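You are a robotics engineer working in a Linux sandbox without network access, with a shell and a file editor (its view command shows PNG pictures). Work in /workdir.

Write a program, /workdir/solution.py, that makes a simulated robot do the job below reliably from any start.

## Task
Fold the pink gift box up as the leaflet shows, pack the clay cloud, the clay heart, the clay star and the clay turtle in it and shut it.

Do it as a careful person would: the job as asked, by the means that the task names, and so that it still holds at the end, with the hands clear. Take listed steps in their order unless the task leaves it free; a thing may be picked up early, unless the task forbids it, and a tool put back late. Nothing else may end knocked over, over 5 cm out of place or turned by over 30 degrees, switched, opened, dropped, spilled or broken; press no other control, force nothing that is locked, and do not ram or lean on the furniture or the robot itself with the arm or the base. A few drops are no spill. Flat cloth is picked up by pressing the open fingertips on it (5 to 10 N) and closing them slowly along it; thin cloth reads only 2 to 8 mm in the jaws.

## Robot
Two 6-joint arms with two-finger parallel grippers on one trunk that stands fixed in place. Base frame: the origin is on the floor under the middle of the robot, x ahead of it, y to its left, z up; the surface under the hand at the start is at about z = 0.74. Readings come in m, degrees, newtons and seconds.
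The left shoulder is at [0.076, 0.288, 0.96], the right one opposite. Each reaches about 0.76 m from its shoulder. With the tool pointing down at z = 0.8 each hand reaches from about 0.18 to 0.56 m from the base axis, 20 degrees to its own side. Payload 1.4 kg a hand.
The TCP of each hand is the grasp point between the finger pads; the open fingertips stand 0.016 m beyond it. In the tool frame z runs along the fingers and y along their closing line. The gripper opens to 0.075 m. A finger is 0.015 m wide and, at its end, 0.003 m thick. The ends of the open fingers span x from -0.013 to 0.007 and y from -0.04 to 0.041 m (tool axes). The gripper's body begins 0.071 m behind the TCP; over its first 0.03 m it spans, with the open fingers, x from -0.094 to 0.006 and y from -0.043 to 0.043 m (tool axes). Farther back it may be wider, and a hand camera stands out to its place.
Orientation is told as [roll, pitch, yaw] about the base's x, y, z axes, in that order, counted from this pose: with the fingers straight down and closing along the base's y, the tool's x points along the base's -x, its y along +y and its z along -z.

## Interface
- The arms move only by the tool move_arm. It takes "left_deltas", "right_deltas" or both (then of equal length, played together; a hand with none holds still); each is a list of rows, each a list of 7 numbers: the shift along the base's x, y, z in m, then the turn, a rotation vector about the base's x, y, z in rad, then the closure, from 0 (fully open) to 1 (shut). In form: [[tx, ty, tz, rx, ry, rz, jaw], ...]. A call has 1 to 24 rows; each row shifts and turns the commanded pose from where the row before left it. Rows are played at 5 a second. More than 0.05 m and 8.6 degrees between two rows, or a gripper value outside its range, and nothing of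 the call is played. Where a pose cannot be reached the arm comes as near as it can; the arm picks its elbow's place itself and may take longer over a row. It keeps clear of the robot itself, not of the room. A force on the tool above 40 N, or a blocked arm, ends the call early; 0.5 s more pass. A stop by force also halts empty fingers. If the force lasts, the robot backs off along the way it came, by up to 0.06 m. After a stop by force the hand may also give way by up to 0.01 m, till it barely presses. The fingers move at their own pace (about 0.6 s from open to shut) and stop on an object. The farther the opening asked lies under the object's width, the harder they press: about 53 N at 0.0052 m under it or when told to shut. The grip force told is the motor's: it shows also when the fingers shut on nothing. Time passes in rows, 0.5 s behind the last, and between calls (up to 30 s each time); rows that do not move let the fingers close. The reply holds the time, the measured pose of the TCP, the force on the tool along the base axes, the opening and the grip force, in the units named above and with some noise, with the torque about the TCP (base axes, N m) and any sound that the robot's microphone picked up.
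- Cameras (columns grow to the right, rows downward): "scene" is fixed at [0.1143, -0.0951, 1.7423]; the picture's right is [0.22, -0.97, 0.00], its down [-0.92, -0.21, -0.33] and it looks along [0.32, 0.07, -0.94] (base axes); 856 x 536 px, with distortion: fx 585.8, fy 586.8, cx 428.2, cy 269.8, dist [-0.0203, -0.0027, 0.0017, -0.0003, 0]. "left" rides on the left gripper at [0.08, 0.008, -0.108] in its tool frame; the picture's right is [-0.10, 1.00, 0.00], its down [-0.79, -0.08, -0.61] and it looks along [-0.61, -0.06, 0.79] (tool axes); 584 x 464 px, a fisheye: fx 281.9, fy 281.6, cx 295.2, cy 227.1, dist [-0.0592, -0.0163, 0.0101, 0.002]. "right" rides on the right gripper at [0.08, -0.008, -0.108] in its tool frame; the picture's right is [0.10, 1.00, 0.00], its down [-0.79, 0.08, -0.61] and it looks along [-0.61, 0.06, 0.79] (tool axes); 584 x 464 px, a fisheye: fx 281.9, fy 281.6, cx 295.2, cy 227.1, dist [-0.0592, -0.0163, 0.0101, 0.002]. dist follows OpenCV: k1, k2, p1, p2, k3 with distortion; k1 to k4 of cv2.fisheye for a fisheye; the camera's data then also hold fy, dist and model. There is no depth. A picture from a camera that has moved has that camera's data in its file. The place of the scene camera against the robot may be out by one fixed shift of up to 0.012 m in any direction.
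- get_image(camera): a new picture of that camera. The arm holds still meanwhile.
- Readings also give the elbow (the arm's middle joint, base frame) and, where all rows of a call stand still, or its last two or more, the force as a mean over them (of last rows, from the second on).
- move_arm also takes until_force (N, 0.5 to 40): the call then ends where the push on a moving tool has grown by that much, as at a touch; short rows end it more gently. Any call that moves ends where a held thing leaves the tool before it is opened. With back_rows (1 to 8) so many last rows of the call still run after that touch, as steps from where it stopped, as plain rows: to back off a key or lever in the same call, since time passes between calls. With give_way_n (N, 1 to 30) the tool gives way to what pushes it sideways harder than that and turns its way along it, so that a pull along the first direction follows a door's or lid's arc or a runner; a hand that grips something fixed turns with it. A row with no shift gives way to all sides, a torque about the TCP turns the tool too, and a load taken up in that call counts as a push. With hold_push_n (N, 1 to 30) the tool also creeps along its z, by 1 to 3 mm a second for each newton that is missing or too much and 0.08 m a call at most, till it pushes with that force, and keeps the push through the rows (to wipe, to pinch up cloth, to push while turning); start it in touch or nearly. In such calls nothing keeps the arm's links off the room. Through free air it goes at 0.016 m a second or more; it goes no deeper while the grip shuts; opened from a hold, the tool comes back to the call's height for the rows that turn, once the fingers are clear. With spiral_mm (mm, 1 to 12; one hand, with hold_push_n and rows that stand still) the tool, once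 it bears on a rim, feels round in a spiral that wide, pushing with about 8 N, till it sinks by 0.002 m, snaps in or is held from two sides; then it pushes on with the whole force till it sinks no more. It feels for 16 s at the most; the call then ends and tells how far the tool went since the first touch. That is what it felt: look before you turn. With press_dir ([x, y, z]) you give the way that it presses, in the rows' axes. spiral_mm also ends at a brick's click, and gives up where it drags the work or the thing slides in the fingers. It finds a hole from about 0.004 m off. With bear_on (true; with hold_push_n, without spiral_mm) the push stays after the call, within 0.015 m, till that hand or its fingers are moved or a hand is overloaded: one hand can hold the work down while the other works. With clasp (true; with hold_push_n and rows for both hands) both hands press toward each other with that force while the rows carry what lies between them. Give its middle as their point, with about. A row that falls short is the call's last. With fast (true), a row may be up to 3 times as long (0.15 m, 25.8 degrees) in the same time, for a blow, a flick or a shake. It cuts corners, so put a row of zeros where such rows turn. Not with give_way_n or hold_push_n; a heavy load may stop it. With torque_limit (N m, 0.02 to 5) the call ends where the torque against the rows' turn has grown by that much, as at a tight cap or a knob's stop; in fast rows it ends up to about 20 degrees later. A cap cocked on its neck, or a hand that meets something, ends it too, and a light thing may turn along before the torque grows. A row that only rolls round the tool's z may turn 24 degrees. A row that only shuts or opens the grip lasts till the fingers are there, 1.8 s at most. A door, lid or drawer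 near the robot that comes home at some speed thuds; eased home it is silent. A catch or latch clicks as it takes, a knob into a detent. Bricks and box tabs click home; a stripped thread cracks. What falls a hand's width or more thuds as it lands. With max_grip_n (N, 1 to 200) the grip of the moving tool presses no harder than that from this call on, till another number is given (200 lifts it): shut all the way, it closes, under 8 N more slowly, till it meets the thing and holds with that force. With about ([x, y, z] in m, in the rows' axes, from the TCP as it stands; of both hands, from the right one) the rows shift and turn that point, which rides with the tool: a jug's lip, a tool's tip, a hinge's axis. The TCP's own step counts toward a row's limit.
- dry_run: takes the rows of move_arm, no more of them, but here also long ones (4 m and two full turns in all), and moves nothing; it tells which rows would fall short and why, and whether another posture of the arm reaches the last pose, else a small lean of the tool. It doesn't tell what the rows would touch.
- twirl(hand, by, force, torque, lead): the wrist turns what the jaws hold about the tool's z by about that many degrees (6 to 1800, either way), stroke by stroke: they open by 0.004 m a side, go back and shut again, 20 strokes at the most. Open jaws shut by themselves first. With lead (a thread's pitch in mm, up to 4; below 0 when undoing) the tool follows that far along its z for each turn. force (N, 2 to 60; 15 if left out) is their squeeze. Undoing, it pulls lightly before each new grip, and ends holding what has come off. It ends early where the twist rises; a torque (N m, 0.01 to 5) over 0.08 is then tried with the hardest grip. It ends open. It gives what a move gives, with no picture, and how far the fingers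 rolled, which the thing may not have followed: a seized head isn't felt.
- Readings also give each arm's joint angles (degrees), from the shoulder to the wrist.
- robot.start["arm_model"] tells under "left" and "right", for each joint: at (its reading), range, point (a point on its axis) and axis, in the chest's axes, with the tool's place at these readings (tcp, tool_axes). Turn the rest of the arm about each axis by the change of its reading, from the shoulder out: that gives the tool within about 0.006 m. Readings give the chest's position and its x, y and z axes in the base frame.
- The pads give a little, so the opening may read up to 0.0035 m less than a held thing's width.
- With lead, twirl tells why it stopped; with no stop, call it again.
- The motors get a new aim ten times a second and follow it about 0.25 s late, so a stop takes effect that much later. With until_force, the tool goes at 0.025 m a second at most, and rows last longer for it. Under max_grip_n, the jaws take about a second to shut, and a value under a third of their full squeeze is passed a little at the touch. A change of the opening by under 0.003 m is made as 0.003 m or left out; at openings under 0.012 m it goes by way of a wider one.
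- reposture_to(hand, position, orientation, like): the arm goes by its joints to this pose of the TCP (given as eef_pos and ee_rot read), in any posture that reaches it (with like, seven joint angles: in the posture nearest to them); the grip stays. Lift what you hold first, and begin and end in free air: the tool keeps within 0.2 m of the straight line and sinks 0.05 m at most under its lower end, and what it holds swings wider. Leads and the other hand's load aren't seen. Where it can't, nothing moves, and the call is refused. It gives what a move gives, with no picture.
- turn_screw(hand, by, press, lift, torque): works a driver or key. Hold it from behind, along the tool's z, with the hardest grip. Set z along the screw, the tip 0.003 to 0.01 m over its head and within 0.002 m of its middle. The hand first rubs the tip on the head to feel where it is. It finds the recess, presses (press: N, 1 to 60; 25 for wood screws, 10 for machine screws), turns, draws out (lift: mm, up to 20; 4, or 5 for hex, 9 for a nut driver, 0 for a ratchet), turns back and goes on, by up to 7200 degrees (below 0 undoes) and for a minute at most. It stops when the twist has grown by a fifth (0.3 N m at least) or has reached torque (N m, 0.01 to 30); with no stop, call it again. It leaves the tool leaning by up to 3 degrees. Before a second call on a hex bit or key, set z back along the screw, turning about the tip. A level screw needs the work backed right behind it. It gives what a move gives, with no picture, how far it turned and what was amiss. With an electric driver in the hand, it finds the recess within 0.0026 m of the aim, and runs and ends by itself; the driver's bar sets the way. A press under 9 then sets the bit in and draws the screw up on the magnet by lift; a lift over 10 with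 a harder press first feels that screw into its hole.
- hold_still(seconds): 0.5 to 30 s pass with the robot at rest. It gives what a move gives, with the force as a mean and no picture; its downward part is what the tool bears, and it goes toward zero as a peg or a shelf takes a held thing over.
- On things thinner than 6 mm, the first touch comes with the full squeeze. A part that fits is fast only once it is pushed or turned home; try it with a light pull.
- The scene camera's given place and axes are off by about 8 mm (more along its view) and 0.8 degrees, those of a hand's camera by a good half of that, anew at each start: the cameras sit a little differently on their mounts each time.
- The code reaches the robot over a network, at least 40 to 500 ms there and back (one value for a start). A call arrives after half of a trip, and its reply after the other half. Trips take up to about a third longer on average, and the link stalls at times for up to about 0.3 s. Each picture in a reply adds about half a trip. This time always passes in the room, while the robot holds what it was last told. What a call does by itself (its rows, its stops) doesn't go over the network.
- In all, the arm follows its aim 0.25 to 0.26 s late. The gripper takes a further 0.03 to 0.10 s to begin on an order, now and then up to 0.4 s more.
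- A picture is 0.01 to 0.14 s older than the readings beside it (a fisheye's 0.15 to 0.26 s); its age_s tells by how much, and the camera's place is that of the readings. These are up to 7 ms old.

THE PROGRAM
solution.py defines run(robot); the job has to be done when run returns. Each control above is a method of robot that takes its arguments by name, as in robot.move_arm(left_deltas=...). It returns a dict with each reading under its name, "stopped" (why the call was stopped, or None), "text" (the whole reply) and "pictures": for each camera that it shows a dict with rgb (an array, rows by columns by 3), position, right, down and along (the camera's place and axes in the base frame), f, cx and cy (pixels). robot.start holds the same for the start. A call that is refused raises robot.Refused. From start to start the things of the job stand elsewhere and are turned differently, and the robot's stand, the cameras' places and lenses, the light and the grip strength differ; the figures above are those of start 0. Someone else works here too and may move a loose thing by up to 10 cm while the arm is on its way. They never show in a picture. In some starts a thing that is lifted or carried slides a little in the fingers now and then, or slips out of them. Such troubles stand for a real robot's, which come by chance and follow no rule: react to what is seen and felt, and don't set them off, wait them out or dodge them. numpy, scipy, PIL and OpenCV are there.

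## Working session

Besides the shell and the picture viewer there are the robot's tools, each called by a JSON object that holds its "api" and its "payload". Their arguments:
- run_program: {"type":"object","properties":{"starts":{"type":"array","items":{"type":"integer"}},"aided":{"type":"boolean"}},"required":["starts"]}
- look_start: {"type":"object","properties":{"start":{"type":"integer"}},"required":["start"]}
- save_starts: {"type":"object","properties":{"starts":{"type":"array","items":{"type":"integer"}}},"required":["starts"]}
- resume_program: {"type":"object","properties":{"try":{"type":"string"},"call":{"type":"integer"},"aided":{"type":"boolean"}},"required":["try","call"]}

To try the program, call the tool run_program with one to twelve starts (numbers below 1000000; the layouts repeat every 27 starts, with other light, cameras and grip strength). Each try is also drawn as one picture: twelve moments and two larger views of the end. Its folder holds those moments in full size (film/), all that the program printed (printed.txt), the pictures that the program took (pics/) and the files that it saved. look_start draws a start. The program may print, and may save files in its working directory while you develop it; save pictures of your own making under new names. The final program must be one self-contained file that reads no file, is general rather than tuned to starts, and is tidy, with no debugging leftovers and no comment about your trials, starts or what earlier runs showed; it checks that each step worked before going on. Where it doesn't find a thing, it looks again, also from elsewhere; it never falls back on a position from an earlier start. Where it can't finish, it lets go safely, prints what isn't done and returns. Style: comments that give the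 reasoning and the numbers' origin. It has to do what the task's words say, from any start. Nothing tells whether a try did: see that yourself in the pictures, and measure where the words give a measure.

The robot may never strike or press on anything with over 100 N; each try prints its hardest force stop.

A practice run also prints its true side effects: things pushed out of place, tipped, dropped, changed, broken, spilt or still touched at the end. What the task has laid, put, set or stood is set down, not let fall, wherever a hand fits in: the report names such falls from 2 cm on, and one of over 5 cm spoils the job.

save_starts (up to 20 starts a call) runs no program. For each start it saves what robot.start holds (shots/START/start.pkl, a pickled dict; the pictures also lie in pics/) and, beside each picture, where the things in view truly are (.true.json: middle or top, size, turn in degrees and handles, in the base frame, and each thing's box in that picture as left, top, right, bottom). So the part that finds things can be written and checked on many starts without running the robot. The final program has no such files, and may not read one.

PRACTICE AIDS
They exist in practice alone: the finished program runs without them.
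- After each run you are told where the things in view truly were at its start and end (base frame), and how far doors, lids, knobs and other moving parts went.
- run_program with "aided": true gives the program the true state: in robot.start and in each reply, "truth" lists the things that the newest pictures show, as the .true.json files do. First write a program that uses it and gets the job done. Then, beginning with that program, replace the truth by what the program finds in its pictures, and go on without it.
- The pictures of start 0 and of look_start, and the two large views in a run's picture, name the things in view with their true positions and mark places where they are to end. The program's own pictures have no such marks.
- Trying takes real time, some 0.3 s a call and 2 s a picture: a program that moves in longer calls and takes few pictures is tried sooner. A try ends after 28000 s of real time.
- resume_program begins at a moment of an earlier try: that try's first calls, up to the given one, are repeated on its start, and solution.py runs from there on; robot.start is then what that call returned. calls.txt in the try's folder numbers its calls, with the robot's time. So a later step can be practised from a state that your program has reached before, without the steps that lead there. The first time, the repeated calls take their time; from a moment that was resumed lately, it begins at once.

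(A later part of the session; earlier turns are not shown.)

```bash
cd /workdir; cat src/a_base.py src/b_card.py
```

```text
import time
import cv2
import numpy as np
from scipy.spatial.distance import cdist
from scipy.spatial.transform import Rotation

UP = np.array([0.0, 0.0, 1.0])
TOOL_DOWN = np.diag([-1.0, 1.0, -1.0])  # the tool's axes at roll = pitch = yaw = 0


def turn(rotvec):
    return cv2.Rodrigues(np.asarray(rotvec, float))[0]


def rotvec(matrix):
    return Rotation.from_matrix(matrix).as_rotvec()


def about(axis, degrees):
    return turn(np.eye(3)["xyz".index(axis)] * np.radians(degrees))


def pose(rotation=None, position=(0, 0, 0)):
    out = np.eye(4)
    if rotation is not None:
        out[:3, :3] = rotation
    out[:3, 3] = position
    return out


def inverse(frame):
    return pose(frame[:3, :3].T, -frame[:3, :3].T @ frame[:3, 3])


def apply(frame, points):
    return np.asarray(points, float) @ frame[:3, :3].T + frame[:3, 3]


def hinge(point, axis, radians):
    rotation = turn(np.asarray(axis, float) * radians)
    return pose(rotation, point - rotation @ point)


def between(a, b, share):
    return pose(turn(share * rotvec(b[:3, :3] @ a[:3, :3].T)) @ a[:3, :3],
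                a[:3, 3] + share * (b[:3, 3] - a[:3, 3]))


def gap(a, b):
    """Shift and turn, in the common axes, that lead from pose a to pose b."""
    return np.concatenate([b[:3, 3] - a[:3, 3], rotvec(b[:3, :3] @ a[:3, :3].T)])


def unit(vector):
    vector = np.asarray(vector, float)
    return vector / np.linalg.norm(vector, axis=-1, keepdims=True)


class Chain:
    """One arm: a yaw joint, three pitch joints in one upright plane, a wrist yaw and a roll."""
    REAL = [0, 1, 3, 4, 5, 6]  # the third of the seven readings belongs to no joint

    def __init__(self, model, chest):
        at = np.radians(model["at"])[self.REAL]
        points = np.array(model["point"])[self.REAL] + chest
        self.low, self.high = np.radians(model["range"])[self.REAL].T
        self.foot = points[0] * [1, 1, 0]
        # The axes of the last two joints meet in the wrist's centre.
        axes = unit(np.array(model["axis"])[self.REAL])
        wrist = points[4] + axes[4] * ((points[5] - points[4]) @ axes[4])
        self.wrist = np.array(model["tool_axes"]) @ (wrist - chest - model["tcp"])
        # Places in the arm's plane are complex numbers: outward + i * upward.
        flat = [(p - self.foot) @ (np.cross(axes[1], UP) + 1j * UP) for p in (*points[1:4], wrist)]
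        self.shoulder = flat[0]
        self.links = np.diff(flat) * np.exp(1j * np.cumsum(at[1:4]))

    def forward(self, joints):
        """The tool's pose; shoulder, elbow, wrist joint and wrist centre; the joints' axes."""
        out = np.array([np.cos(joints[0]), np.sin(joints[0]), 0])
        across = np.array([-out[1], out[0], 0])
        pitches = np.exp(-1j * np.cumsum(joints[1:4]))
        flat = self.shoulder + np.append(0, np.cumsum(self.links * pitches))
        points = self.foot + np.outer(flat.real, out) + np.outer(flat.imag, UP)
        fifth = pitches[2].real * out + pitches[2].imag * UP
        straight = pitches[2].real * UP - pitches[2].imag * out
        z = straight * np.sin(joints[4]) + across * np.cos(joints[4])
        side = straight * np.cos(joints[4]) - across * np.sin(joints[4])
        cos, sin = np.cos(joints[5]), np.sin(joints[5])
        rotation = np.array([cos * fifth - sin * side, -sin * fifth - cos * side, z]).T
        tool = pose(rotation, points[3] - rotation @ self.wrist)
        return tool, points, np.array([UP, across, across, across, fifth, z])

    def solve(self, tool):
        """The joints for a pose, and how many degrees they have to spare (below 0: out of reach)."""
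        x, z = tool[:3, 0], tool[:3, 2]
        wrist = apply(tool, self.wrist) - self.foot
        yaw = np.arctan2(wrist[1], wrist[0])
        out = np.array([np.cos(yaw), np.sin(yaw), 0])
        across = np.array([-out[1], out[0], 0])
        pitch = np.pi - np.arctan2(z @ out, -z[2])
        fifth = np.cos(pitch) * out - np.sin(pitch) * UP
        span = wrist @ out + 1j * wrist[2] - self.links[2] * np.exp(-1j * pitch) - self.shoulder
        upper, lower = np.abs(self.links[:2])
        cosine = (abs(span) ** 2 - upper ** 2 - lower ** 2) / (2 * upper * lower)
        bend = np.arccos(np.clip(cosine, -1, 1))
        rise = np.angle(span) + np.angle(upper + lower * np.exp(1j * bend))
        second = np.angle(self.links[0]) - rise
        third = np.angle(self.links[1]) - (rise - bend) - second
        joints = np.array([yaw, second, third, pitch - second - third, np.arccos(np.clip(z @ across, -1, 1)),
                           np.arctan2(np.cross(fifth, x) @ z, fifth @ x)])
        spare = min((joints - self.low).min(), (self.high - joints).min(), 2 * (0.97 - cosine))
        return joints, np.degrees(spare)

    def torques(self, joints, point, force):
        """What the motors must give for a force at a point of the tool."""
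        _, points, axes = self.forward(joints)
        pivots = np.array([self.foot, *points, points[3]])
        return (np.cross(point - pivots, force) * axes).sum(1)


class View:
    """One picture with its lens; frame is the camera's pose as told."""

    def __init__(self, picture):
        self.rgb = picture["rgb"]
        axes = np.array([picture["right"], picture["down"], picture["along"]], float).T
        self.frame = pose(Rotation.from_matrix(axes).as_matrix(), picture["position"])
        self.focal = np.array([picture["f"], picture.get("fy", picture["f"])])
        self.centre = np.array([picture["cx"], picture["cy"]])
        self.fisheye = picture.get("model") == "fisheye"
        self.dist = np.append(picture.get("dist", []), np.zeros(5))[:5]

    def project(self, points):
        """Pixels of points given in the camera's axes."""
        k = self.dist
        xy, z = points[..., :2], points[..., 2]
        if self.fisheye:
            r = np.maximum(np.hypot(xy[..., 0], xy[..., 1]), 1e-9)
            t = np.minimum(np.arctan2(r, z), 1.5)
            s = t * t
            flat = xy * (t * (1 + s * (k[0] + s * (k[1] + s * (k[2] + s * k[3])))) / r)[..., None]
        else:
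            a, b = np.moveaxis(np.clip(xy / np.maximum(z, 1e-3)[..., None], -1.8, 1.8), -1, 0)
            s = a * a + b * b
            radial = 1 + s * (k[0] + s * (k[1] + s * k[4]))
            flat = np.stack([a * radial + 2 * k[2] * a * b + k[3] * (s + 2 * a * a),
                             b * radial + k[2] * (s + 2 * b * b) + 2 * k[3] * a * b], -1)
        return flat * self.focal + self.centre

    def rays(self, pixels):
        """Unit rays, in the camera's axes, through these pixels."""
        flat = ((np.asarray(pixels, float) - self.centre) / self.focal).reshape(-1, 1, 2)
        if self.fisheye:
            flat = cv2.fisheye.undistortPoints(flat, np.eye(3), self.dist[:4])
        else:
            flat = cv2.undistortPoints(flat, np.eye(3), self.dist)
        return unit(np.column_stack([flat[:, 0], np.ones(len(flat))]))


# ---------------------------------------------------------------------------
# The card. Its own axes: origin on the table under the middle of the box's
# floor, x toward the lid, y to the left, z up. The cut is given in mm, as
# measured on rectified pictures of the flat blank.
# ---------------------------------------------------------------------------
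TABLE = 0.74
CARD = 0.0028  # thickness


def mirrored(half):
    return half + [(x, -y) for x, y in half[::-1]]


def cut():
    """Each panel: parent, a point of its crease, the way it lies from there, outline."""
    panels = {
        "floor": (None, (0, 0), (1, 0), mirrored([(81.5, 76.5), (-81.5, 76.5)])),
        "front": ("floor", (-81.5, 0), (-1, 0), mirrored([(-81.5, 77.7), (-132.5, 77.7)])),
        "rim": ("front", (-132.5, 0), (-1, 0), mirrored([(-132.5, 73.5), (-139.5, 73.5)])),
        "inner": ("rim", (-139.5, 0), (-1, 0), mirrored(
            [(-139.5, 73.5), (-187.8, 70.5), (-187.8, 59), (-190.6, 57.5), (-190.6, 25.5), (-187.8, 24)])),
        "back": ("floor", (81.5, 0), (1, 0), mirrored([(132.5, 77.7), (81.5, 77.7)])),
        "lid": ("back", (132.5, 0), (1, 0), mirrored([(286, 73), (132.5, 73)])),
        "flap": ("lid", (286, 0), (1, 0), mirrored([(329.5, 56), (286, 67)])),
    }
    for name, s in (("left", 1), ("right", -1)):
        def side(outline):
            return [(x, s * y) for x, y in outline][::s]
        panels[name + " side"] = ("floor", (0, s * 76.5), (0, s), side(
            [(79, 76.5), (79, 127.8), (-79, 127.8), (-79, 76.5)]))
        panels[name + " front ear"] = (name + " side", (-78, 0), (-1, 0), side(
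            [(-79, 79), (-79, 126), (-118, 126), (-137.5, 116), (-137.5, 79)]))
        panels[name + " back ear"] = (name + " side", (78, 0), (1, 0), side(
            [(136.5, 80), (136.5, 116), (117, 126), (79, 126), (79, 80)]))
        panels[name + " wing"] = ("lid", (0, s * 71.8), (0, s), side(
            [(278.8, 73), (263.7, 115.2), (187, 115), (172, 109), (158, 100), (145, 88), (139, 73)]))
    return panels


class Panel:
    def __init__(self, name, parent, crease, outward, outline):
        self.name, self.parent = name, parent
        self.crease = np.array([crease[0] / 1000, crease[1] / 1000, CARD / 2])
        self.outward = np.array([*outward, 0.0])
        self.axis = np.cross(self.outward, UP)  # a positive angle folds the panel up
        self.outline = np.array(outline) / 1000  # anticlockwise

    def holds(self, points):
        """Which of these points of the flat blank lie on this panel."""
        x, y = points[..., 0, None], points[..., 1, None]
        (ax, ay), (bx, by) = self.outline.T, np.roll(self.outline, -1, 0).T
        crossed = ((ay > y) != (by > y)) & (x < ax + (y - ay) * (bx - ax) / (by - ay + 1e-12))
        return crossed.sum(-1) % 2 == 1


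PANELS = {name: Panel(name, *data) for name, data in cut().items()}
NAMES = list(PANELS)
FOLDS = NAMES[1:]


def carried_by(name):
    return [name] + carried_by(PANELS[name].parent) if PANELS[name].parent else []


def panel_frames(box, angles):
    """For each panel, the map from the flat blank to where the panel now is."""
    frames = {"floor": box}
    for name in FOLDS:
        panel = PANELS[name]
        frames[name] = frames[panel.parent] @ hinge(panel.crease, panel.axis, np.radians(angles[name]))
    return frames


def cut_edges(spacing=0.004):
    """Points along all cut edges (not creases): panel number, place, outward normal."""
    found = []
    for number, panel in enumerate(PANELS.values()):
        for a, b in zip(panel.outline, np.roll(panel.outline, -1, 0)):
            count = int(np.linalg.norm(b - a) / spacing)
            normal = unit([b[1] - a[1], a[0] - b[0]])
            for share in (np.arange(count) + 0.5) / max(count, 1):
                point = a + share * (b - a)
                if not any(other.holds(point + 0.0008 * normal) for other in PANELS.values()):
                    found.append([number, *point, *normal])
    found = np.array(found)
    return found[:, 0].astype(int), found[:, 1:3], found[:, 3:]


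EDGE_PANEL, EDGE_POINT, EDGE_NORMAL = cut_edges()


class Card:
    """What is known of the card: the floor's pose and every crease's angle in degrees."""

    def __init__(self, frame, angles=None):
        self.frame = frame
        self.angles = dict.fromkeys(FOLDS, 0.0) | (angles or {})

    def frames(self):
        return panel_frames(self.frame, self.angles)

    def with_angles(self, angles):
        return Card(self.frame, self.angles | angles)
```

```bash
cd /workdir; cat src/c_arm.py
```

```text
# ---------------------------------------------------------------------------
# The arms
# ---------------------------------------------------------------------------
OPEN = 0.075
TIP = np.array([0.0, 0.0, 0.016])  # between the fingers' ends, in tool axes
GAINS = np.array([80, 80, 80, 10, 10, 10.0])  # N m per rad by which a joint yields
LAG = np.radians([0.3, 0.55, 0.55, 0.4, 0.42, 0.38])  # how far friction keeps a joint behind


class Trouble(Exception):
    """A step cannot go on as planned."""


def hand_balls(opening):
    """The gripper as balls (x, y, z, radius) in tool axes."""
    balls = []
    for depth in (0.001, 0.012, 0.026, 0.042, 0.06, 0.076):
        # A finger is a pyramid: its back slants by 45 degrees, its outer face by 16.
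        radius = 0.0015 + 0.145 * depth
        for x in np.linspace(0.006 - radius, radius - 0.009 - depth, 2 + int(depth / 0.018)):
            balls += [(x, s * (opening / 2 + radius), TIP[2] - depth, radius) for s in (1, -1)]
    balls += [(x, y, -0.086, 0.016) for x in (-0.08, -0.056, -0.032, -0.008) for y in (-0.028, 0, 0.028)]
    balls += [(-0.044, 0, z, 0.034) for z in (-0.115, -0.14, -0.166)]  # the motor
    balls += [(x, 0, -0.115, 0.01) for x in (0, 0.02, 0.04, 0.06)] + [(0.085, 0, -0.112, 0.022)]  # the camera
    return np.array(balls)


class Aim:
    """A pose of the tool, and the force that a point of it is to put on the world there."""

    def __init__(self, tool, force=(0, 0, 0), point=TIP):
        self.tool, self.force, self.point = tool, np.array(force, float), np.array(point, float)

    def toward(self, other, share):
        return Aim(between(self.tool, other.tool, share), self.force + share * (other.force - self.force), other.point)


class Arm:
    def __init__(self, name, start):
        self.name = name
        self.side = 1 if name == "left" else -1
        self.chain = Chain(start["arm_model"][name], np.array(start["chest position"]))
        self.offsets = np.zeros(6)  # true joints minus read joints
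        self.trim = np.zeros(6)  # what the command needs besides, as learnt from the readings
        self.note(start)
        self.mount = inverse(self.reading) @ View(start["pictures"][name]).frame
        self.wanted_opening = OPEN
        self.restart()

    def note(self, reply):
        angles = Rotation.from_euler("xyz", reply[self.name + "_ee_rot"], degrees=True)
        self.reading = pose(angles.as_matrix() @ TOOL_DOWN, reply[self.name + "_eef_pos"])
        self.joints = self.chain.solve(self.reading)[0]
        self.opening = reply[self.name + "_opening"]

    def restart(self):
        """After a stop the robot counts the next rows from where the tool stands."""
        self.command = self.reading
        self.goal = self.loaded = self.joints
        self.way = np.zeros(6)
        self.force, self.point = np.zeros(3), TIP

    @property
    def tool(self):
        return self.chain.forward(self.joints + self.offsets)[0]

    @property
    def aim(self):
        return Aim(self.chain.forward(self.goal + self.offsets)[0], self.force, self.point)

    def spare(self, tool):
        return self.chain.solve(tool)[1]

    def command_for(self, aim):
        """The pose to ask for: beyond the aim by what the soft joints yield and their friction takes."""
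        joints = self.chain.solve(aim.tool)[0]
        self.goal, self.force, self.point = joints - self.offsets, aim.force, aim.point
        loaded = self.goal + self.chain.torques(joints, apply(aim.tool, aim.point), aim.force) / GAINS
        self.way = np.clip(self.way + (loaded - self.loaded) / np.radians(0.25), -1, 1)
        self.loaded = loaded
        return self.chain.forward(loaded + self.trim + LAG * self.way)[0]

    def balls(self, joints, hand):
        """The whole arm as balls, at these true joints."""
        tool, (shoulder, elbow, wrist, centre), _ = self.chain.forward(joints)
        links = np.vstack([np.linspace(shoulder, elbow, 5)[2:], np.linspace(elbow, wrist, 6)[1:],
                           (wrist + centre) / 2])
        return np.vstack([np.column_stack([apply(tool, hand[:, :3]), hand[:, 3]]),
                          np.column_stack([links, np.full(len(links), 0.042)])])


class Room:
    """What one arm has to keep clear of. Distances are to the surfaces, in m."""
    STAND = (0.15, 0.93)  # the plate that the arms stand on ends at this x and lies under this z

    def __init__(self, arm, other, card=None, things=(), opening=None, ignore=()):
        self.arm = arm
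        self.hand = hand_balls(arm.wanted_opening if opening is None else opening)
        self.other = other.balls(other.goal + other.offsets, hand_balls(other.wanted_opening))
        self.things = np.array([(*place, 0.025) for place in things]).reshape(-1, 4)
        names = [name for name in NAMES if name not in ignore] if card else []
        frames = card.frames() if card else {}
        self.into = np.array([inverse(frames[name]) for name in names]).reshape(-1, 4, 4)
        self.low = np.array([(*PANELS[name].outline.min(0), 0) for name in names]).reshape(-1, 1, 3)
        self.high = np.array([(*PANELS[name].outline.max(0), CARD) for name in names]).reshape(-1, 1, 3)

    def distances(self, joints):
        balls = self.arm.balls(joints, self.hand)
        places, radii = balls[:, :3], balls[:, 3]

        def to_balls(others):
            return (cdist(places, others[:, :3]) - radii[:, None] - others[:, 3]).min(initial=1)

        local = places @ self.into[:, :3, :3].transpose(0, 2, 1) + self.into[:, None, :3, 3]
        outside = np.linalg.norm(local - np.clip(local, self.low, self.high), axis=-1)
        low = places[:, 2] - radii < 1.0  # the upper arm rises from the stand and is no matter
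        over_stand = np.maximum(places[:, 0] - self.STAND[0], places[:, 2] - self.STAND[1]) - radii
        return {"table": (places[:, 2] - radii).min() - TABLE, "card": (outside - radii).min(initial=1),
                "things": to_balls(self.things), "stand": over_stand[low].min(initial=1),
                "arm": to_balls(self.other) - 0.01}

    def clearance(self, joints):
        return min(self.distances(joints).values())

    def route(self, start, end, margin=0.02):
        """Joint waypoints from start to end; near its ends a route may be as tight as they are."""
        chain = self.arm.chain
        ends = [(joints, self.clearance(joints)) for joints in (start, end)]
        levers = np.array([0.45, 0.45, 0.4, 0.25, 0.2, 0.12])  # m of the hand's way for each rad

        def length(a, b):
            return np.linalg.norm((a - b) * levers)

        def free(a, b):
            count = int(length(a, b) / 0.012) + 1
            for share in sorted(np.arange(1, count + 1) / count, key=lambda share: abs(share - 0.5)):
                joints = a + share * (b - a)
                need = min(margin, *(tight - 0.002 + 0.15 * length(joints, q) for q, tight in ends))
                if self.clearance(joints) < need:
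                    return False
            return True

        def exits(joints):
            """The pose itself, and places straight back from it or above it that can be had freely."""
            tool = chain.forward(joints)[0]
            found = [[joints]]
            for way in (UP, -tool[:3, 2]):
                path = [joints]
                for distance in (0.02, 0.05, 0.09, 0.14):
                    farther, spare = chain.solve(pose(None, way * distance) @ tool)
                    if spare < 3 or not free(path[-1], farther):
                        break
                    path = path + [farther]
                    found.append(path)
            return found

        def total(path):
            return sum(length(a, b) for a, b in zip(path, path[1:]))

        outs, ins = exits(start), [path[::-1] for path in exits(end)]
        for out, back in sorted(((a, b) for a in outs for b in ins), key=lambda pair: total(pair[0] + pair[1])):
            if free(out[-1], back[0]):
                return out[1:] + back
        chance = np.random.default_rng(0)
        for attempt in range(600):
            out, back = outs[chance.integers(len(outs))], ins[chance.integers(len(ins))]
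            via = (out[-1] + back[0]) / 2 + chance.normal(size=6) * (0.03 + attempt / 6000) / levers
            if chain.solve(chain.forward(via)[0])[1] > 5 and (via > chain.low).all() and (via < chain.high).all() \
                    and self.clearance(via) > margin and free(out[-1], via) and free(via, back[0]):
                return out[1:] + [via] + back
        raise Trouble(f"no free way for the {self.arm.name} arm")


class Rig:
    """Both arms, moved by aims in the true base frame."""

    def __init__(self, robot):
        self.robot = robot
        self.left, self.right = self.arms = Arm("left", robot.start), Arm("right", robot.start)

    def other(self, arm):
        return self.right if arm is self.left else self.left

    def move(self, paths, step=0.012, rest=0, **options):
        """Takes each arm through its aims, in step with the other; step is the way per row in m."""
        paths = {arm: aims if isinstance(aims, list) else [aims] for arm, aims in paths.items()}
        for arm, aims in paths.items():
            if any(arm.spare(aim.tool) < 0 for aim in aims):
                raise Trouble(f"the {arm.name} hand cannot reach that far")
        rows = {arm: [] for arm in paths}
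        for number in range(max(map(len, paths.values()))):
            legs = {arm: (arm.aim, aims[min(number, len(aims) - 1)]) for arm, aims in paths.items()}
            count = 1 + int(max(max(np.linalg.norm(gap(a.tool, b.tool) * [1, 1, 1, 0.15, 0.15, 0.15]) / step,
                                    np.linalg.norm(b.force - a.force) / 8) for a, b in legs.values()))
            for share in np.arange(1, count + 1) / count:
                self.add_rows(rows, {arm: arm.command_for(a.toward(b, share)) for arm, (a, b) in legs.items()})
        for _ in range(rest):
            self.add_rows(rows, {arm: arm.command for arm in paths})
        self.play(rows, options)

    @staticmethod
    def add_rows(rows, commands):
        deltas = {arm: gap(arm.command, command) for arm, command in commands.items()}
        # A row may be 0.05 m and 0.15 rad long.
        count = 1 + int(max(max(np.linalg.norm(d[:3]) / 0.049, np.linalg.norm(d[3:]) / 0.148) for d in deltas.values()))
        for arm, delta in deltas.items():
            rows[arm] += [[*map(float, delta / count), float(1 - arm.wanted_opening / OPEN)]] * count
            arm.command = commands[arm]

    def play(self, rows, options):
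        total = len(next(iter(rows.values())))
        size = -(-total // -(-total // 24))
        for first in range(0, total, size):
            try:
                reply = self.robot.move_arm(
                    **{arm.name + "_deltas": rows[arm][first:first + size] for arm in rows}, **options)
                why = reply["stopped"] or next((key for key in reply if "out of reach" in key), None)
            except self.robot.Refused as refusal:
                reply, why = self.robot.hold_still(seconds=0.5), str(refusal)
            for arm in self.arms:
                arm.note(reply)
            if why:
                for arm in rows:
                    arm.restart()
                raise Trouble(why)

    def settle(self, *arms, within=0.001):
        """In free air: brings the fingertips nearer to their aim than friction left them."""
        for _ in range(3):
            off = [arm for arm in arms if np.linalg.norm(apply(arm.tool, TIP) - apply(arm.aim.tool, TIP)) > within]
            if not off:
                return
            for arm in off:
                miss = np.clip(arm.goal - arm.joints, -0.02, 0.02)
                arm.way = np.where(np.abs(miss) > np.radians(0.15), np.sign(miss), arm.way)
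                arm.trim = np.clip(arm.trim + miss, -0.03, 0.03)
            self.move({arm: arm.aim for arm in off}, rest=1)

    def jaws(self, arm, opening, **options):
        arm.wanted_opening = opening
        self.move({arm: arm.aim}, rest=3, **options)

    def travel(self, arm, tool, room):
        """Through free air, by the joints, to a pose."""
        end, spare = arm.chain.solve(tool)
        if spare < 0:
            raise Trouble(f"the {arm.name} hand cannot reach that far")
        path = [arm.goal + arm.offsets]
        for joints in room.route(path[0], end):
            count = 1 + int(np.abs((joints - path[-1]) / [0.08, 0.08, 0.09, 0.11, 0.11, 0.13]).max())
            path += list(np.linspace(path[-1], joints, count + 1)[1:])
        self.move({arm: [Aim(arm.chain.forward(joints)[0]) for joints in path[1:]]}, step=0.045, rest=1)
```

```bash
cd /workdir; cat dev/x_lab.py dev/x_ops.py dev/e7.py dev/mk.sh dev/dry.py dev/lib.py dev/lg.sh dev/sheet.py
```

```text
import pickle, builtins, os, traceback
from scipy.optimize import least_squares
def print(*a):
    builtins.print(*a,file=open('log.txt','a'))
np.set_printoptions(suppress=True,linewidth=200)
def flatfit(view,C,iters=(40,40,30,30,25,15,8,5,4,4)):
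    # C: camera pose in box frame
    rgb=cv2.GaussianBlur(view.rgb.astype('float32'),(0,0),0.7)
    far=np.array([not any(p.holds(q+0.005*n) for p in PANELS.values()) for q,n in zip(EDGE_POINT,EDGE_NORMAL)])
    X=np.column_stack([EDGE_POINT,np.full(len(EDGE_POINT),CARD)]); N=np.column_stack([EDGE_NORMAL,np.zeros(len(X))])
    for w in iters:
        Ci=inverse(C); px=view.project(apply(Ci,X)); T=np.cross(UP,N)
        t=unit(view.project(apply(Ci,X+1e-4*T))-px); n=np.column_stack([t[:,1],-t[:,0]]); o=((view.project(apply(Ci,X+1e-4*N))-px)*n).sum(1); n*=np.sign(o)[:,None]
        s=np.arange(-w-3,w+3.1,0.5); g=(px[:,None]+s[None,:,None]*n[:,None]).astype('float32')
        c=cv2.remap(rgb,g[...,0],g[...,1],cv2.INTER_LINEAR)
        P=c[...,0]-1.1*c[...,1]; d=P[:,:-4]-P[:,4:]; d=d[:,4:-4]
        ok=(c[:,12:,1]>0.9*c[:,:-12,1])&(c[:,:-12,0]>1.3*c[:,:-12,1])&(c[:,12:,0]<1.25*c[:,12:,1])
        k=np.argmax(d*ok,1); i=np.arange(len(k)); k=np.clip(k,1,d.shape[1]-2)
        a,b,e=d[i,k-1],d[i,k],d[i,k+1]; off=s[k+6]+0.5*np.clip(0.5*(a-e)/(a-2*b+e-1e-6),-1,1)
        good=far&ok[i,k]&(b>8)
        J=np.zeros((len(X),6))
        for j in range(6):
            dd=np.zeros(6); dd[j]=1e-5; C2=pose(turn(dd[3:])@C[:3,:3],C[:3,3]+dd[:3])
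            J[:,j]=((view.project(apply(inverse(C2),X))-px)*n).sum(1)/1e-5
        x=np.zeros(6)
        for _ in range(8):
            r=off-J@x; W=good/(1+(r/(w/6))**2)**2
            x=np.linalg.solve(J.T@(W[:,None]*J)+np.diag([1e3]*3+[30]*3),J.T@(W*off))
        C=pose(turn(x[3:])@C[:3,:3],C[:3,3]+x[:3])
    return C,np.where(good,r/np.abs(o)*0.1,np.nan),np.median(np.abs(r[good]))

TRUE={'front wall':'front','wall top':'rim','inner wall':'inner','back wall':'back','lid flap':'flap','left lid wing':'left wing','right lid wing':'right wing'}
class Counted:
    def __init__(s,robot,n=0): s.r=robot; s.n=n; s.start=robot.start; s.Refused=robot.Refused; s.last=None
    def __getattr__(s,k):
        def f(**kw):
            s.n+=1; r=getattr(s.r,k)(**kw)
            if k!='get_image':
                s.last=r
                ex={a:b for a,b in r.items() if not a.startswith(('left_','right_','chest','left joints','right joints')) and a not in('text','clock','truth','pictures') and b}
                if ex: print('   !!',s.n,ex)
            return r
        return f
def tool(tip,yaw=0,lean=0,roll=0,at=(0,0)):
    R=about('z',yaw)@about('y',-lean)@about('x',roll)@TOOL_DOWN
    return pose(R,np.array(tip)-R@(TIP+[at[0],at[1],0]))
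class Lab(Rig):
    def __init__(s,robot,run=None,name=None):
        s.log=[]
        if run is None:
            Rig.__init__(s,Counted(robot)); s.card=None; s.figs={}; s.truth(robot.start['truth'])
        else:
            d=pickle.load(open('/workdir/runs/%s/%s.pkl'%(run,name),'rb'))
            st=pickle.load(open('/workdir/shots/%s/start.pkl'%run.split('start')[1],'rb'))
            s.robot=Counted(robot,d['n']); s.left,s.right=s.arms=Arm('left',st),Arm('right',st)
            for a in s.arms: a.__dict__.update(d[a.name])
            s.card=Card(*d['card']); s.figs=d['figs']
    def mark(s,name):
        d={a.name:{k:v for k,v in a.__dict__.items() if k!='chain'} for a in s.arms}
        d.update(n=s.robot.n,card=(s.card.frame,s.card.angles),figs=s.figs); pickle.dump(d,open(name+'.pkl','wb')); print('MARK',name,s.robot.n)
    def truth(s,T):
        ch={}
        for t in T:
            n=t['name']
            if n=='pink gift box':
                F=pose(about('z',t['yaw']+90),[t['centre'][0],t['centre'][1],0.74]); ch['box']=(t['centre'],t['yaw']+90,t['tilt'])
                s.card=Card(F,s.card.angles if s.card else None)
            elif n.startswith('clay'): s.figs[n[5:]]=(np.array(t['centre']),t['yaw'])
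        for t in T:
            if 'now' in t:
                n=TRUE.get(t['name'][14:],t['name'][14:])
                if abs(s.card.angles[n]-t['now'])>0.6: ch[n]=t['now']
                s.card.angles[n]=t['now']
        return ch
    def pic(s,*cams,tag=''):
        ch={}
        for c in cams:
            r=s.robot.get_image(camera=c); p=r['pictures'][c]; ch.update(s.truth(r['truth']))
            s.log.append(dict(cam=c,pic=p,truth=r['truth'],card=(s.card.frame,dict(s.card.angles)),tag=tag,n=s.robot.n,arms={a.name:(a.joints,a.offsets,a.mount,a.opening) for a in s.arms}))
        print('  pic',tag,s.robot.n,ch)
        return View(p)
    def save(s): pickle.dump(s.log,open('log.pkl','wb'))
    def room(s,arm,**kw): return Room(arm,s.other(arm),s.card,[p for p,_ in s.figs.values()],**kw)
    def A(s,T,F=(0,0,0),at=(0,0)): return Aim(s.card.frame@T,s.card.frame[:3,:3]@np.array(F,float),TIP+[at[0],at[1],0])
    def to(s,arm,T,opening=None,settle=True,base=False):
        T=T if base else s.card.frame@T
        if opening is not None: arm.wanted_opening=opening
        s.travel(arm,T,s.room(arm))
        if settle: s.settle(arm)
    def say(s,tag,*arms):
        for a in arms or s.arms:
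            B=inverse(s.card.frame); g=gap(a.aim.tool,a.tool)
            d=s.room(a).distances(a.joints+a.offsets)
            print(tag,s.robot.n,a.name[0],'tip',(apply(B@a.tool,TIP)*1000).round(1),'off',((apply(B@a.tool,TIP)-apply(B@a.aim.tool,TIP))*1000).round(1),np.degrees(B[:3,:3]@g[3:]).round(1),'F',s.robot.last[a.name+'_contact_force'],'op',round(a.opening*1000,1),'spare',round(a.spare(a.aim.tool)),{k:round(v*1000) for k,v in d.items() if v<0.02 and k!='table'})
    def park(s,arm): s.to(arm,tool([0.3,0.3*arm.side,0.93],0,0,-20*arm.side),settle=False,base=True)
    def calibrate(s):
        for arm in (s.right,s.left):
            s.park(s.other(arm)); ch=arm.chain; S=[]; sg=-arm.side; M0=arm.mount
            for (u,v,z,yaw,lean,roll) in [(0,-.05,.15,0,0,0),(0,-.1,.09,80,25,0),(0.02,-.1,.07,0,0,40),(0.1,-0.02,.08,20,15,0),(-0.03,-0.04,.08,45,0,0)]:
                s.to(arm,tool([u,v*sg,z],yaw*sg,lean,roll*sg),settle=False); v=s.pic(arm.name); B=s.card.frame
                S.append((ch.solve(v.frame@inverse(M0))[0],B@flatfit(v,inverse(B)@v.frame)[0]))
            def mount(x):
                M=pose(turn(x[9:12]))@M0; M[:3,3]=M0[:3,3]+x[6:9]; return M
            def f(x):
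                r=np.array([gap(ch.forward(q+x[:6])[0],C@inverse(mount(x))) for q,C in S])
                return np.r_[(r/[.001,.001,.001,.004,.004,.004]).ravel(),x/np.r_[[.02]*3,[.05]*3,[.003]*3,[.006]*3]]
            x=least_squares(f,np.zeros(12),loss='soft_l1').x; arm.offsets=x[:6]; arm.mount=mount(x); print(arm.name,'dq',np.degrees(x[:6]).round(2).tolist(),(x[6:9]*1000).round(1))
def lab(run=None,name=None):
    def deco(f):
        def g(robot):
            L=Lab(robot,run,name)
            try: f(L)
            except Exception: print(traceback.format_exc()[-900:]); L.pic('scene','left','right',tag='fail')
            L.save()
        return g
    return deco


def D(a): a=np.radians(a); return np.array([np.cos(a),0,np.sin(a)])
def Nn(a): return D(a+90)
class Crease:
    """x outward, y along, z up; w: base direction in which the slanted side should face"""
    def __init__(s,card,name,w,along=0):
        p=PANELS[name]; s.F=card.frames()[p.parent]@pose(np.column_stack([p.outward,np.cross(UP,p.outward),UP]),p.crease)
        s.w=np.sign(s.F[:3,1]@np.array(w,float)); s.along=along*s.w
    def aim(s,place,t,lean=0,finger=0,force=(0,0,0),x=0.0):
        # finger: offset of the working point along the normal of direction t
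        L=np.radians(lean); w=np.array([0,s.w,0.])
        z=-D(t)*np.cos(L)+w*np.sin(L); X=-w*np.cos(L)-D(t)*np.sin(L); R=np.column_stack([X,np.cross(z,X),z])
        pt=TIP+[x,finger*(R[:,1]@Nn(t)),0]
        return Aim(s.F@pose(R,np.array(place)+[0,s.along,0]-R@pt),s.F[:3,:3]@np.array(force,float),pt)
def hold(L,arm,u=0,v=0.045,roll=30,N=22,yaw=0,lean=0):
    T=lambda z: tool([u,v*arm.side,z],yaw,lean,-roll*arm.side)
    L.to(arm,T(0.02),opening=0); L.move({arm:[L.A(T(0.005)),L.A(T(0.005),(0,0,-N))]},step=0.006); return T
def unhold(L,arm):
    a=arm.aim; L.move({arm:[Aim(a.tool),Aim(pose(None,[0,0,.02])@a.tool)]})
def edge_lift(L,arm,name,R=0.0515,N=8,top=50,op=0.05,w=None,along=0,P=2,t0=80,follow=0.3,out=0.008,watch=False,counter=.3,lean=0):
    C=Crease(L.card,name,L.card.frame[:3,0] if w is None else w,along); o=L.other(arm); h=o.aim
    F=lambda r,z,f=(0,0,0): C.aim((r,0,z-CARD/2),t0,lean,-op/2,f,x=.006*(lean>0))
    L.to(arm,F(R+out,0.012).tool,opening=op,base=True)
    L.move({arm:[F(R+out,0.003),F(R+out,0,(0,0,-5))]},step=0.005); L.say('seat',arm)
    L.move({arm:[F(R,0,(-6,0,-4)),F(R,0,(-N,0,-2.5))],o:Aim(h.tool,h.force+C.F[:3,0]*N*counter)},step=0.005); L.say('in',arm)
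    arc=lambda a,N: C.aim(R*D(a)-Nn(a)*0.001,t0+a*follow,lean,-op/2,-N*D(a)+P*min(1,a/20)*Nn(a),x=.006*(lean>0))
    if watch:
        for a in range(10,top+1,10): L.move({arm:[arc(a-5,N),arc(a,N)]}); L.say('arc %d'%a,arm); L.pic(arm.name)
    else: L.move({arm:[arc(a,N) for a in range(0,top+1,5)]}); L.say('arc',arm); L.pic(arm.name,tag='arc')
    L.move({arm:[arc(top,0),F(R+.008,R*np.sin(np.radians(top))+.004)],o:h}); L.card.angles[name]=top*.4; L.pic(arm.name,tag='lifted')
def under(L,arm,lean=38,op=0.02,deep=0.043,z=0.002):
    name=arm.name+' side'; C=Crease(L.card,name,L.card.frame[:3,0])
    U=lambda p,t,f=(0,0,0): C.aim(p,t,lean,-op/2,f,x=0.006)
    L.to(arm,U((0.066,0,0.012),40).tool,opening=op,base=True)
    L.move({arm:[U((0.06,0,z),40),U((deep,0,z),40,(-1,0,0))]},step=0.005); L.say('under',arm)
def fold_side(L,arm,top=145,lean=38,op=0.02):
    name=arm.name+' side'; C=Crease(L.card,name,L.card.frame[:3,0]); a0=10
    U=lambda p,t,f=(0,0,0): C.aim(p,t,lean,-op/2,f,x=0.006)
    L.move({arm:[U(r*D(a)-Nn(a)*CARD/2,max(40,a),a/18*Nn(a)) for a,r in ((a0+5,.039),(25,.036),(35,.03),(45,.024),(55,.022)) if a>L.card.angles[name]]},step=0.008); L.say('arc',arm); L.pic(arm.name,tag='arc')
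    P=lambda a,dn=0: C.aim(0.022*D(a),a,lean,0,(0,0,-dn),x=0.006)
    arm.wanted_opening=0; L.move({arm:P(55)},step=0.003,rest=2,max_grip_n=30); L.say('pinch',arm)
    o=L.other(arm); unhold(L,o); L.park(o)
    while arm.spare(P(top).tool)<3: top-=1
    L.move({arm:[P(a,3) for a in np.linspace(60,top,16)]},rest=1); L.say('top %d'%top,arm); L.pic(arm.name,'scene',tag='top')
    L.move({arm:[P(a,1) for a in np.linspace(top,83,10)]}); L.jaws(arm,0.03); L.pic(arm.name,tag='rest')
def grab_side(L,arm,name=None,lean=38,along=0,r=0.022,go=True):
    name=name or arm.name+' side'; a=L.card.angles[name]; C=Crease(L.card,name,L.card.frame[:3,0],along)
    P=lambda r: C.aim(r*D(a),a,lean,0,x=0.006)
    if go: L.to(arm,P(0.065).tool,opening=0.03,base=True)
    L.move({arm:P(r)}); L.settle(arm); L.jaws(arm,0,max_grip_n=40); L.say('grab',arm)
def carry(L,arm,F,step=0.012):
    L.move({arm:Aim(F@inverse(L.card.frame)@arm.aim.tool)},step=step,rest=1); L.card=Card(F,L.card.angles)
def letgo(L,arm,op=0.03,back=0.04):
    L.move({arm:Aim(arm.aim.tool)}); L.jaws(arm,op); L.move({arm:Aim(arm.aim.tool@pose(None,[0,0,-back]))})
def loaded(arm,aim):
    q=arm.chain.solve(aim.tool)[0]; return q,q+arm.chain.torques(q,apply(aim.tool,aim.point),aim.force)/GAINS
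def plan_hold(L,arm,work,spots,N,op=0.03,counter=(0,0,0),cards=None):
    o=L.other(arm); hb=hand_balls(op); room=Room(arm,o,L.card,opening=0,ignore=('floor',)); best=None
    room.other=np.vstack([o.balls(q,hb) for a in work for q in loaded(o,a)])
    for u,v in spots:
        room.into,room.low,room.high=(np.concatenate(x) for x in zip(*[(r.into,r.low,r.high) for r in (Room(arm,o,c,ignore=[n for n in NAMES if abs(c.frames()[n][2,2])>.99]) for c in cards or [L.card])]))
        for tilt,az in [(0,0)]+[(t,z) for t in (12,24,36) for z in range(-120,121,40)]:
            for yaw in range(-150,151,30):
                R=about('z',az)@about('y',-tilt)@about('z',yaw-az)@TOOL_DOWN; T=L.card.frame@pose(R,np.array([u,v,0.004])-R@TIP)
                sp=arm.spare(T)
                if sp<12: continue
                q,ql=loaded(arm,Aim(T,np.array([0,0,-N])+counter)); d=room.distances(q); d2=room.distances(ql)
                sc=min(d['card']/.012,min(d['arm'],d2['arm'])/.03,d['stand']/.02,sp/25,1)-tilt/300+0.05*min(d['card'],.03)/.03+0.05*min(d['arm'],.06)/.06
                if best is None or sc>best[0]: best=(sc,T,(u,v,tilt,az,yaw),{k:round(x*1000) for k,x in d.items()},round(d2['arm']*1000),round(sp))
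    print('plan_hold',arm.name,round(best[0],2),best[2:]); return best[1]
def press(L,arm,T,N):
    L.to(arm,pose(None,[0,0,.015])@T,opening=0,base=True); L.move({arm:[Aim(T),Aim(T,(0,0,-N))]},step=0.006)
def ear_pose(L,name,a,dz=0,lean=0,r=0.034,depth=0.022):
    p=PANELS[name]; F=L.card.frames()[p.parent]; s=np.sign(p.outline[0,1])
    H=F@hinge(p.crease,p.axis,np.radians(a)); z=np.array([0,-s,0.]); X=-p.outward
    R=H[:3,:3]@np.column_stack([X,np.cross(z,X),z])@about('y',-lean)
    return Aim(pose(R,apply(H,p.crease+r*p.outward+[0,s*(0.126-depth+dz),0])-R@(TIP+[.006,0,0])))
def fold_ear(L,arm,name,top=160,spots=None):
    o=L.other(arm); now=L.card.angles[name]
    sc,lean,a0,top=max((min(8,min(arm.spare(ear_pose(L,name,a,dz,lean).tool) for a,dz in ((a0,0.04),(a0,0),(90,0),(top,0))))-abs(lean)*.1-(a0-now)*.2+(top-160)*.4,lean,a0,top) for lean in (0,10,20,30) for a0 in now+np.arange(0,31,6) for top in range(130,163,4))
    E=lambda a,dz=0: ear_pose(L,name,a,dz,lean,r=0.034+lean*0.0003); print('ear',sc,lean,a0,top)
    S=lambda dz: Aim(pose(None,E(now,dz).tool[:3,3]-E(a0,dz).tool[:3,3])@E(a0,dz).tool)
    L.park(arm); press(L,o,plan_hold(L,o,[S(0.04)]+[E(a) for a in np.linspace(a0,top,6)],spots,10),10)
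    L.to(arm,S(0.04).tool,opening=0.04,base=True); L.move({arm:S(0)}); L.pic(arm.name,tag='ear0')
    arm.wanted_opening=0; L.move({arm:E(a0)},step=0.003,rest=3,max_grip_n=25)
    L.move({arm:[E(a) for a in np.linspace(a0,top,15)]},step=0.02,rest=1); L.say('top %d'%top,arm); L.pic(arm.name,tag='top')
    L.move({arm:[E(a) for a in np.linspace(top,88,8)]},step=0.02); L.jaws(arm,0.025); L.move({arm:E(88,0.04)}); L.card.angles[name]=82; L.pic(arm.name,tag='rest'); unhold(L,o)
@lab('021_start19','fe')
def run(L):
    R,Lf=L.right,L.left
    for arm in (Lf,R):
        fold_ear(L,arm,arm.name+' back ear',165,[(-0.17,-0.04*arm.side),(-0.03,-0.03*arm.side)])
    L.mark('ears')
    L.park(R); C=Crease(L.card,'front',L.card.frame[:3,1],-0.012)
    work=[C.aim(0.1*D(a),80,22,-0.025,-8*D(a)) for a in (0,30,55)]
    press(L,Lf,plan_hold(L,Lf,work,[(0.02,0.01),(0.04,0.01),(0.03,0.03)],24,0.05),24); L.say('hold',Lf)
    for k in range(3):
        edge_lift(L,R,'front',R=0.106,N=8,top=60,w=L.card.frame[:3,1],P=2.5,watch=True,lean=22,follow=0,along=-0.012)
        if L.card.angles['front']>10: break
    L.pic('left','scene'); L.mark('frontlift')
#!/bin/sh
cd /workdir; cat src/a_base.py src/b_card.py src/c_arm.py dev/x_lab.py "$@" > solution.py; python3 -m py_compile solution.py
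"""kinematic dry run of solution.py (resumed or not): perfect tracking, no truth"""
import pickle,os,sys,re,builtins
os.makedirs('/tmp/dry',exist_ok=True); os.chdir('/tmp/dry'); open('log.txt','w')
src=open('/workdir/solution.py').read(); G={}; exec(compile(src,'solution.py','exec'),G); globals().update({k:G[k] for k in ('np','pose','turn','Rotation','TOOL_DOWN')})
m=re.search(r"^@lab\('(\w+)','(\w+)'\)",src,re.M); n=int(m[1].split('start')[1]) if m else int(sys.argv[1])
class R:
    class Refused(Exception): pass
    def __init__(s):
        s.start=pickle.load(open(f'/workdir/shots/{n}/start.pkl','rb')); s.t=0
        import json; s.start['truth']=[t for c in ('scene','left','right') for t in json.load(open(f'/workdir/shots/{n}/pics/000_{c}.true.json'))['things']]
        s.T={h:pose(Rotation.from_euler('xyz',s.start[h+'_ee_rot'],degrees=True).as_matrix()@TOOL_DOWN,s.start[h+'_eef_pos']) for h in ('left','right')}; s.o={h:.075 for h in s.T}
        if m:
            d=pickle.load(open(f'/workdir/runs/{m[1]}/{m[2]}.pkl','rb')); s.T={h:d[h]['command'] for h in s.T}; print('resume',m[1],'call',d['n'])
    def rep(s):
        r={'stopped':None,'clock':s.t}
        for h,T in s.T.items(): r.update({h+'_eef_pos':T[:3,3],h+'_ee_rot':Rotation.from_matrix(T[:3,:3]@TOOL_DOWN).as_euler('xyz',degrees=True),h+'_opening':s.o[h],h+'_contact_force':[0,0,0]})
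        return r
    def move_arm(s,**k):
        for h in s.T:
            for r in k.get(h+'_deltas',[]):
                assert np.linalg.norm(r[:3])<=.05 and np.linalg.norm(r[3:6])<=.15 and 0<=r[6]<=1 and len(k[h+'_deltas'])<=24
                s.T[h]=pose(turn(r[3:6])@s.T[h][:3,:3],s.T[h][:3,3]+r[:3]); s.o[h]=.075*(1-r[6])
        s.t+=.5+.2*max(len(k.get(h+'_deltas',[])) for h in s.T); return s.rep()
    def hold_still(s,seconds): return s.rep()
    def get_image(s,camera): return {'pictures':s.start['pictures'],'truth':[]}
G['Rig'].settle=lambda *a,**k:None
r=R(); G['run'](r); t=open('log.txt').read()
print(t if '-v' in sys.argv else '\n'.join(l for l in t.split('\n') if not l.startswith('  pic') and ' tip ' not in l)); print('time',round(r.t))
import pickle,sys
for f in ('src/a_base.py','src/b_card.py','src/c_arm.py','dev/x_lab.py','dev/x_ops.py'): exec(open('/workdir/'+f).read())
print=builtins.print
class FakeRobot:
    def __init__(s,n): s.start=pickle.load(open(f'/workdir/shots/{n}/start.pkl','rb'))
rig=Rig(FakeRobot(19))
#!/bin/sh
cd /workdir; d=$(ls -d runs/* | tail -1); echo $d; cat $d/log.txt
import sys,glob
from PIL import Image, ImageDraw
# usage: sheet.py out cols width files...
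out,cols,w=sys.argv[1],int(sys.argv[2]),int(sys.argv[3]); fs=sys.argv[4:]
ims=[Image.open(f).convert('RGB') for f in fs]; ims=[i.resize((w,int(w*i.height/i.width)),Image.LANCZOS) for i in ims]
h=max(i.height for i in ims); W=Image.new('RGB',(w*cols,h*((len(ims)+cols-1)//cols)))
for k,i in enumerate(ims):
    ImageDraw.Draw(i).text((2,2),fs[k].split('/')[-1],fill=(255,255,0)); W.paste(i,((k%cols)*w,(k//cols)*h))
W.save(out,quality=88)
```

```bash
cd /workdir; ls runs/024_start19 runs/024_start19/film; tail -20 runs/024_start19/log.txt; tail -5 runs/024_start19/calls.txt | cut -c1-400
```

```text
runs/024_start19:
calls.txt
ears.pkl
film
film.png
log.pkl
log.txt
pics
printed.txt
solution.py

runs/024_start19/film:
00_378s.png
01_400s.png
02_400s.png
03_421s.png
04_445s.png
05_445s.png
06_468s.png
07_468s.png
08_493s.png
09_494s.png
10_494s.png
11_496s.png
hold 239 l tip [26.5 32.2  2.1] off [-3.5  2.2 -1.9] [0.5 0.6 0.2] F [0.6, -0.4, 25.0] op 0.0 spare 46 {'card': -2}
   !! 240 {'stopped': "stopped in row 21 (right hand): the arm was blocked (arm near the robot's body); the commanded pose is now the measured one", 'stops so far': 1, 'stopped in row 21 (right hand)': "the arm was blocked (arm near the robot's body); the commanded pose is now the measured one"}
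^^^^^^^^^^^^^^^^^^^^^^^^^^^^^^^^^^^^^^^^^^^^^^^^^^^^^^^^^^^^^^^^^^^^^^^^^^^^^^^^^^^^^^^^^^^^^
  File "solution.py", line 658, in edge_lift
    L.to(arm,F(R+out,0.012).tool,opening=op,base=True)
    ~~~~^^^^^^^^^^^^^^^^^^^^^^^^^^^^^^^^^^^^^^^^^^^^^^
  File "solution.py", line 606, in to
    s.travel(arm,T,s.room(arm))
    ~~~~~~~~^^^^^^^^^^^^^^^^^^^
  File "solution.py", line 516, in travel
    self.move({arm: [Aim(arm.chain.forward(joints)[0]) for joints in path[1:]]}, step=0.045, rest=1)
    ~~~~~~~~~^^^^^^^^^^^^^^^^^^^^^^^^^^^^^^^^^^^^^^^^^^^^^^^^^^^^^^^^^^^^^^^^^^^^^^^^^^^^^^^^^^^^^^^
  File "solution.py", line 463, in move
    self.play(rows, options)
    ~~~~~~~~~^^^^^^^^^^^^^^^
  File "solution.py", line 489, in play
    raise Trouble(why)
<run_path>.Trouble: stopped in row 21 (right hand): the arm was blocked (arm near the robot's body); the commanded pose is now the measured one

  pic fail 243 {'box': ([0.398, -0.001, 0.741], -3.0, 0), 'front': 0.5}
239 488.1 s move_arm
240 493.4 s move_arm
241 493.9 s get_image
242 494.6 s get_image
243 495.2 s get_image
```

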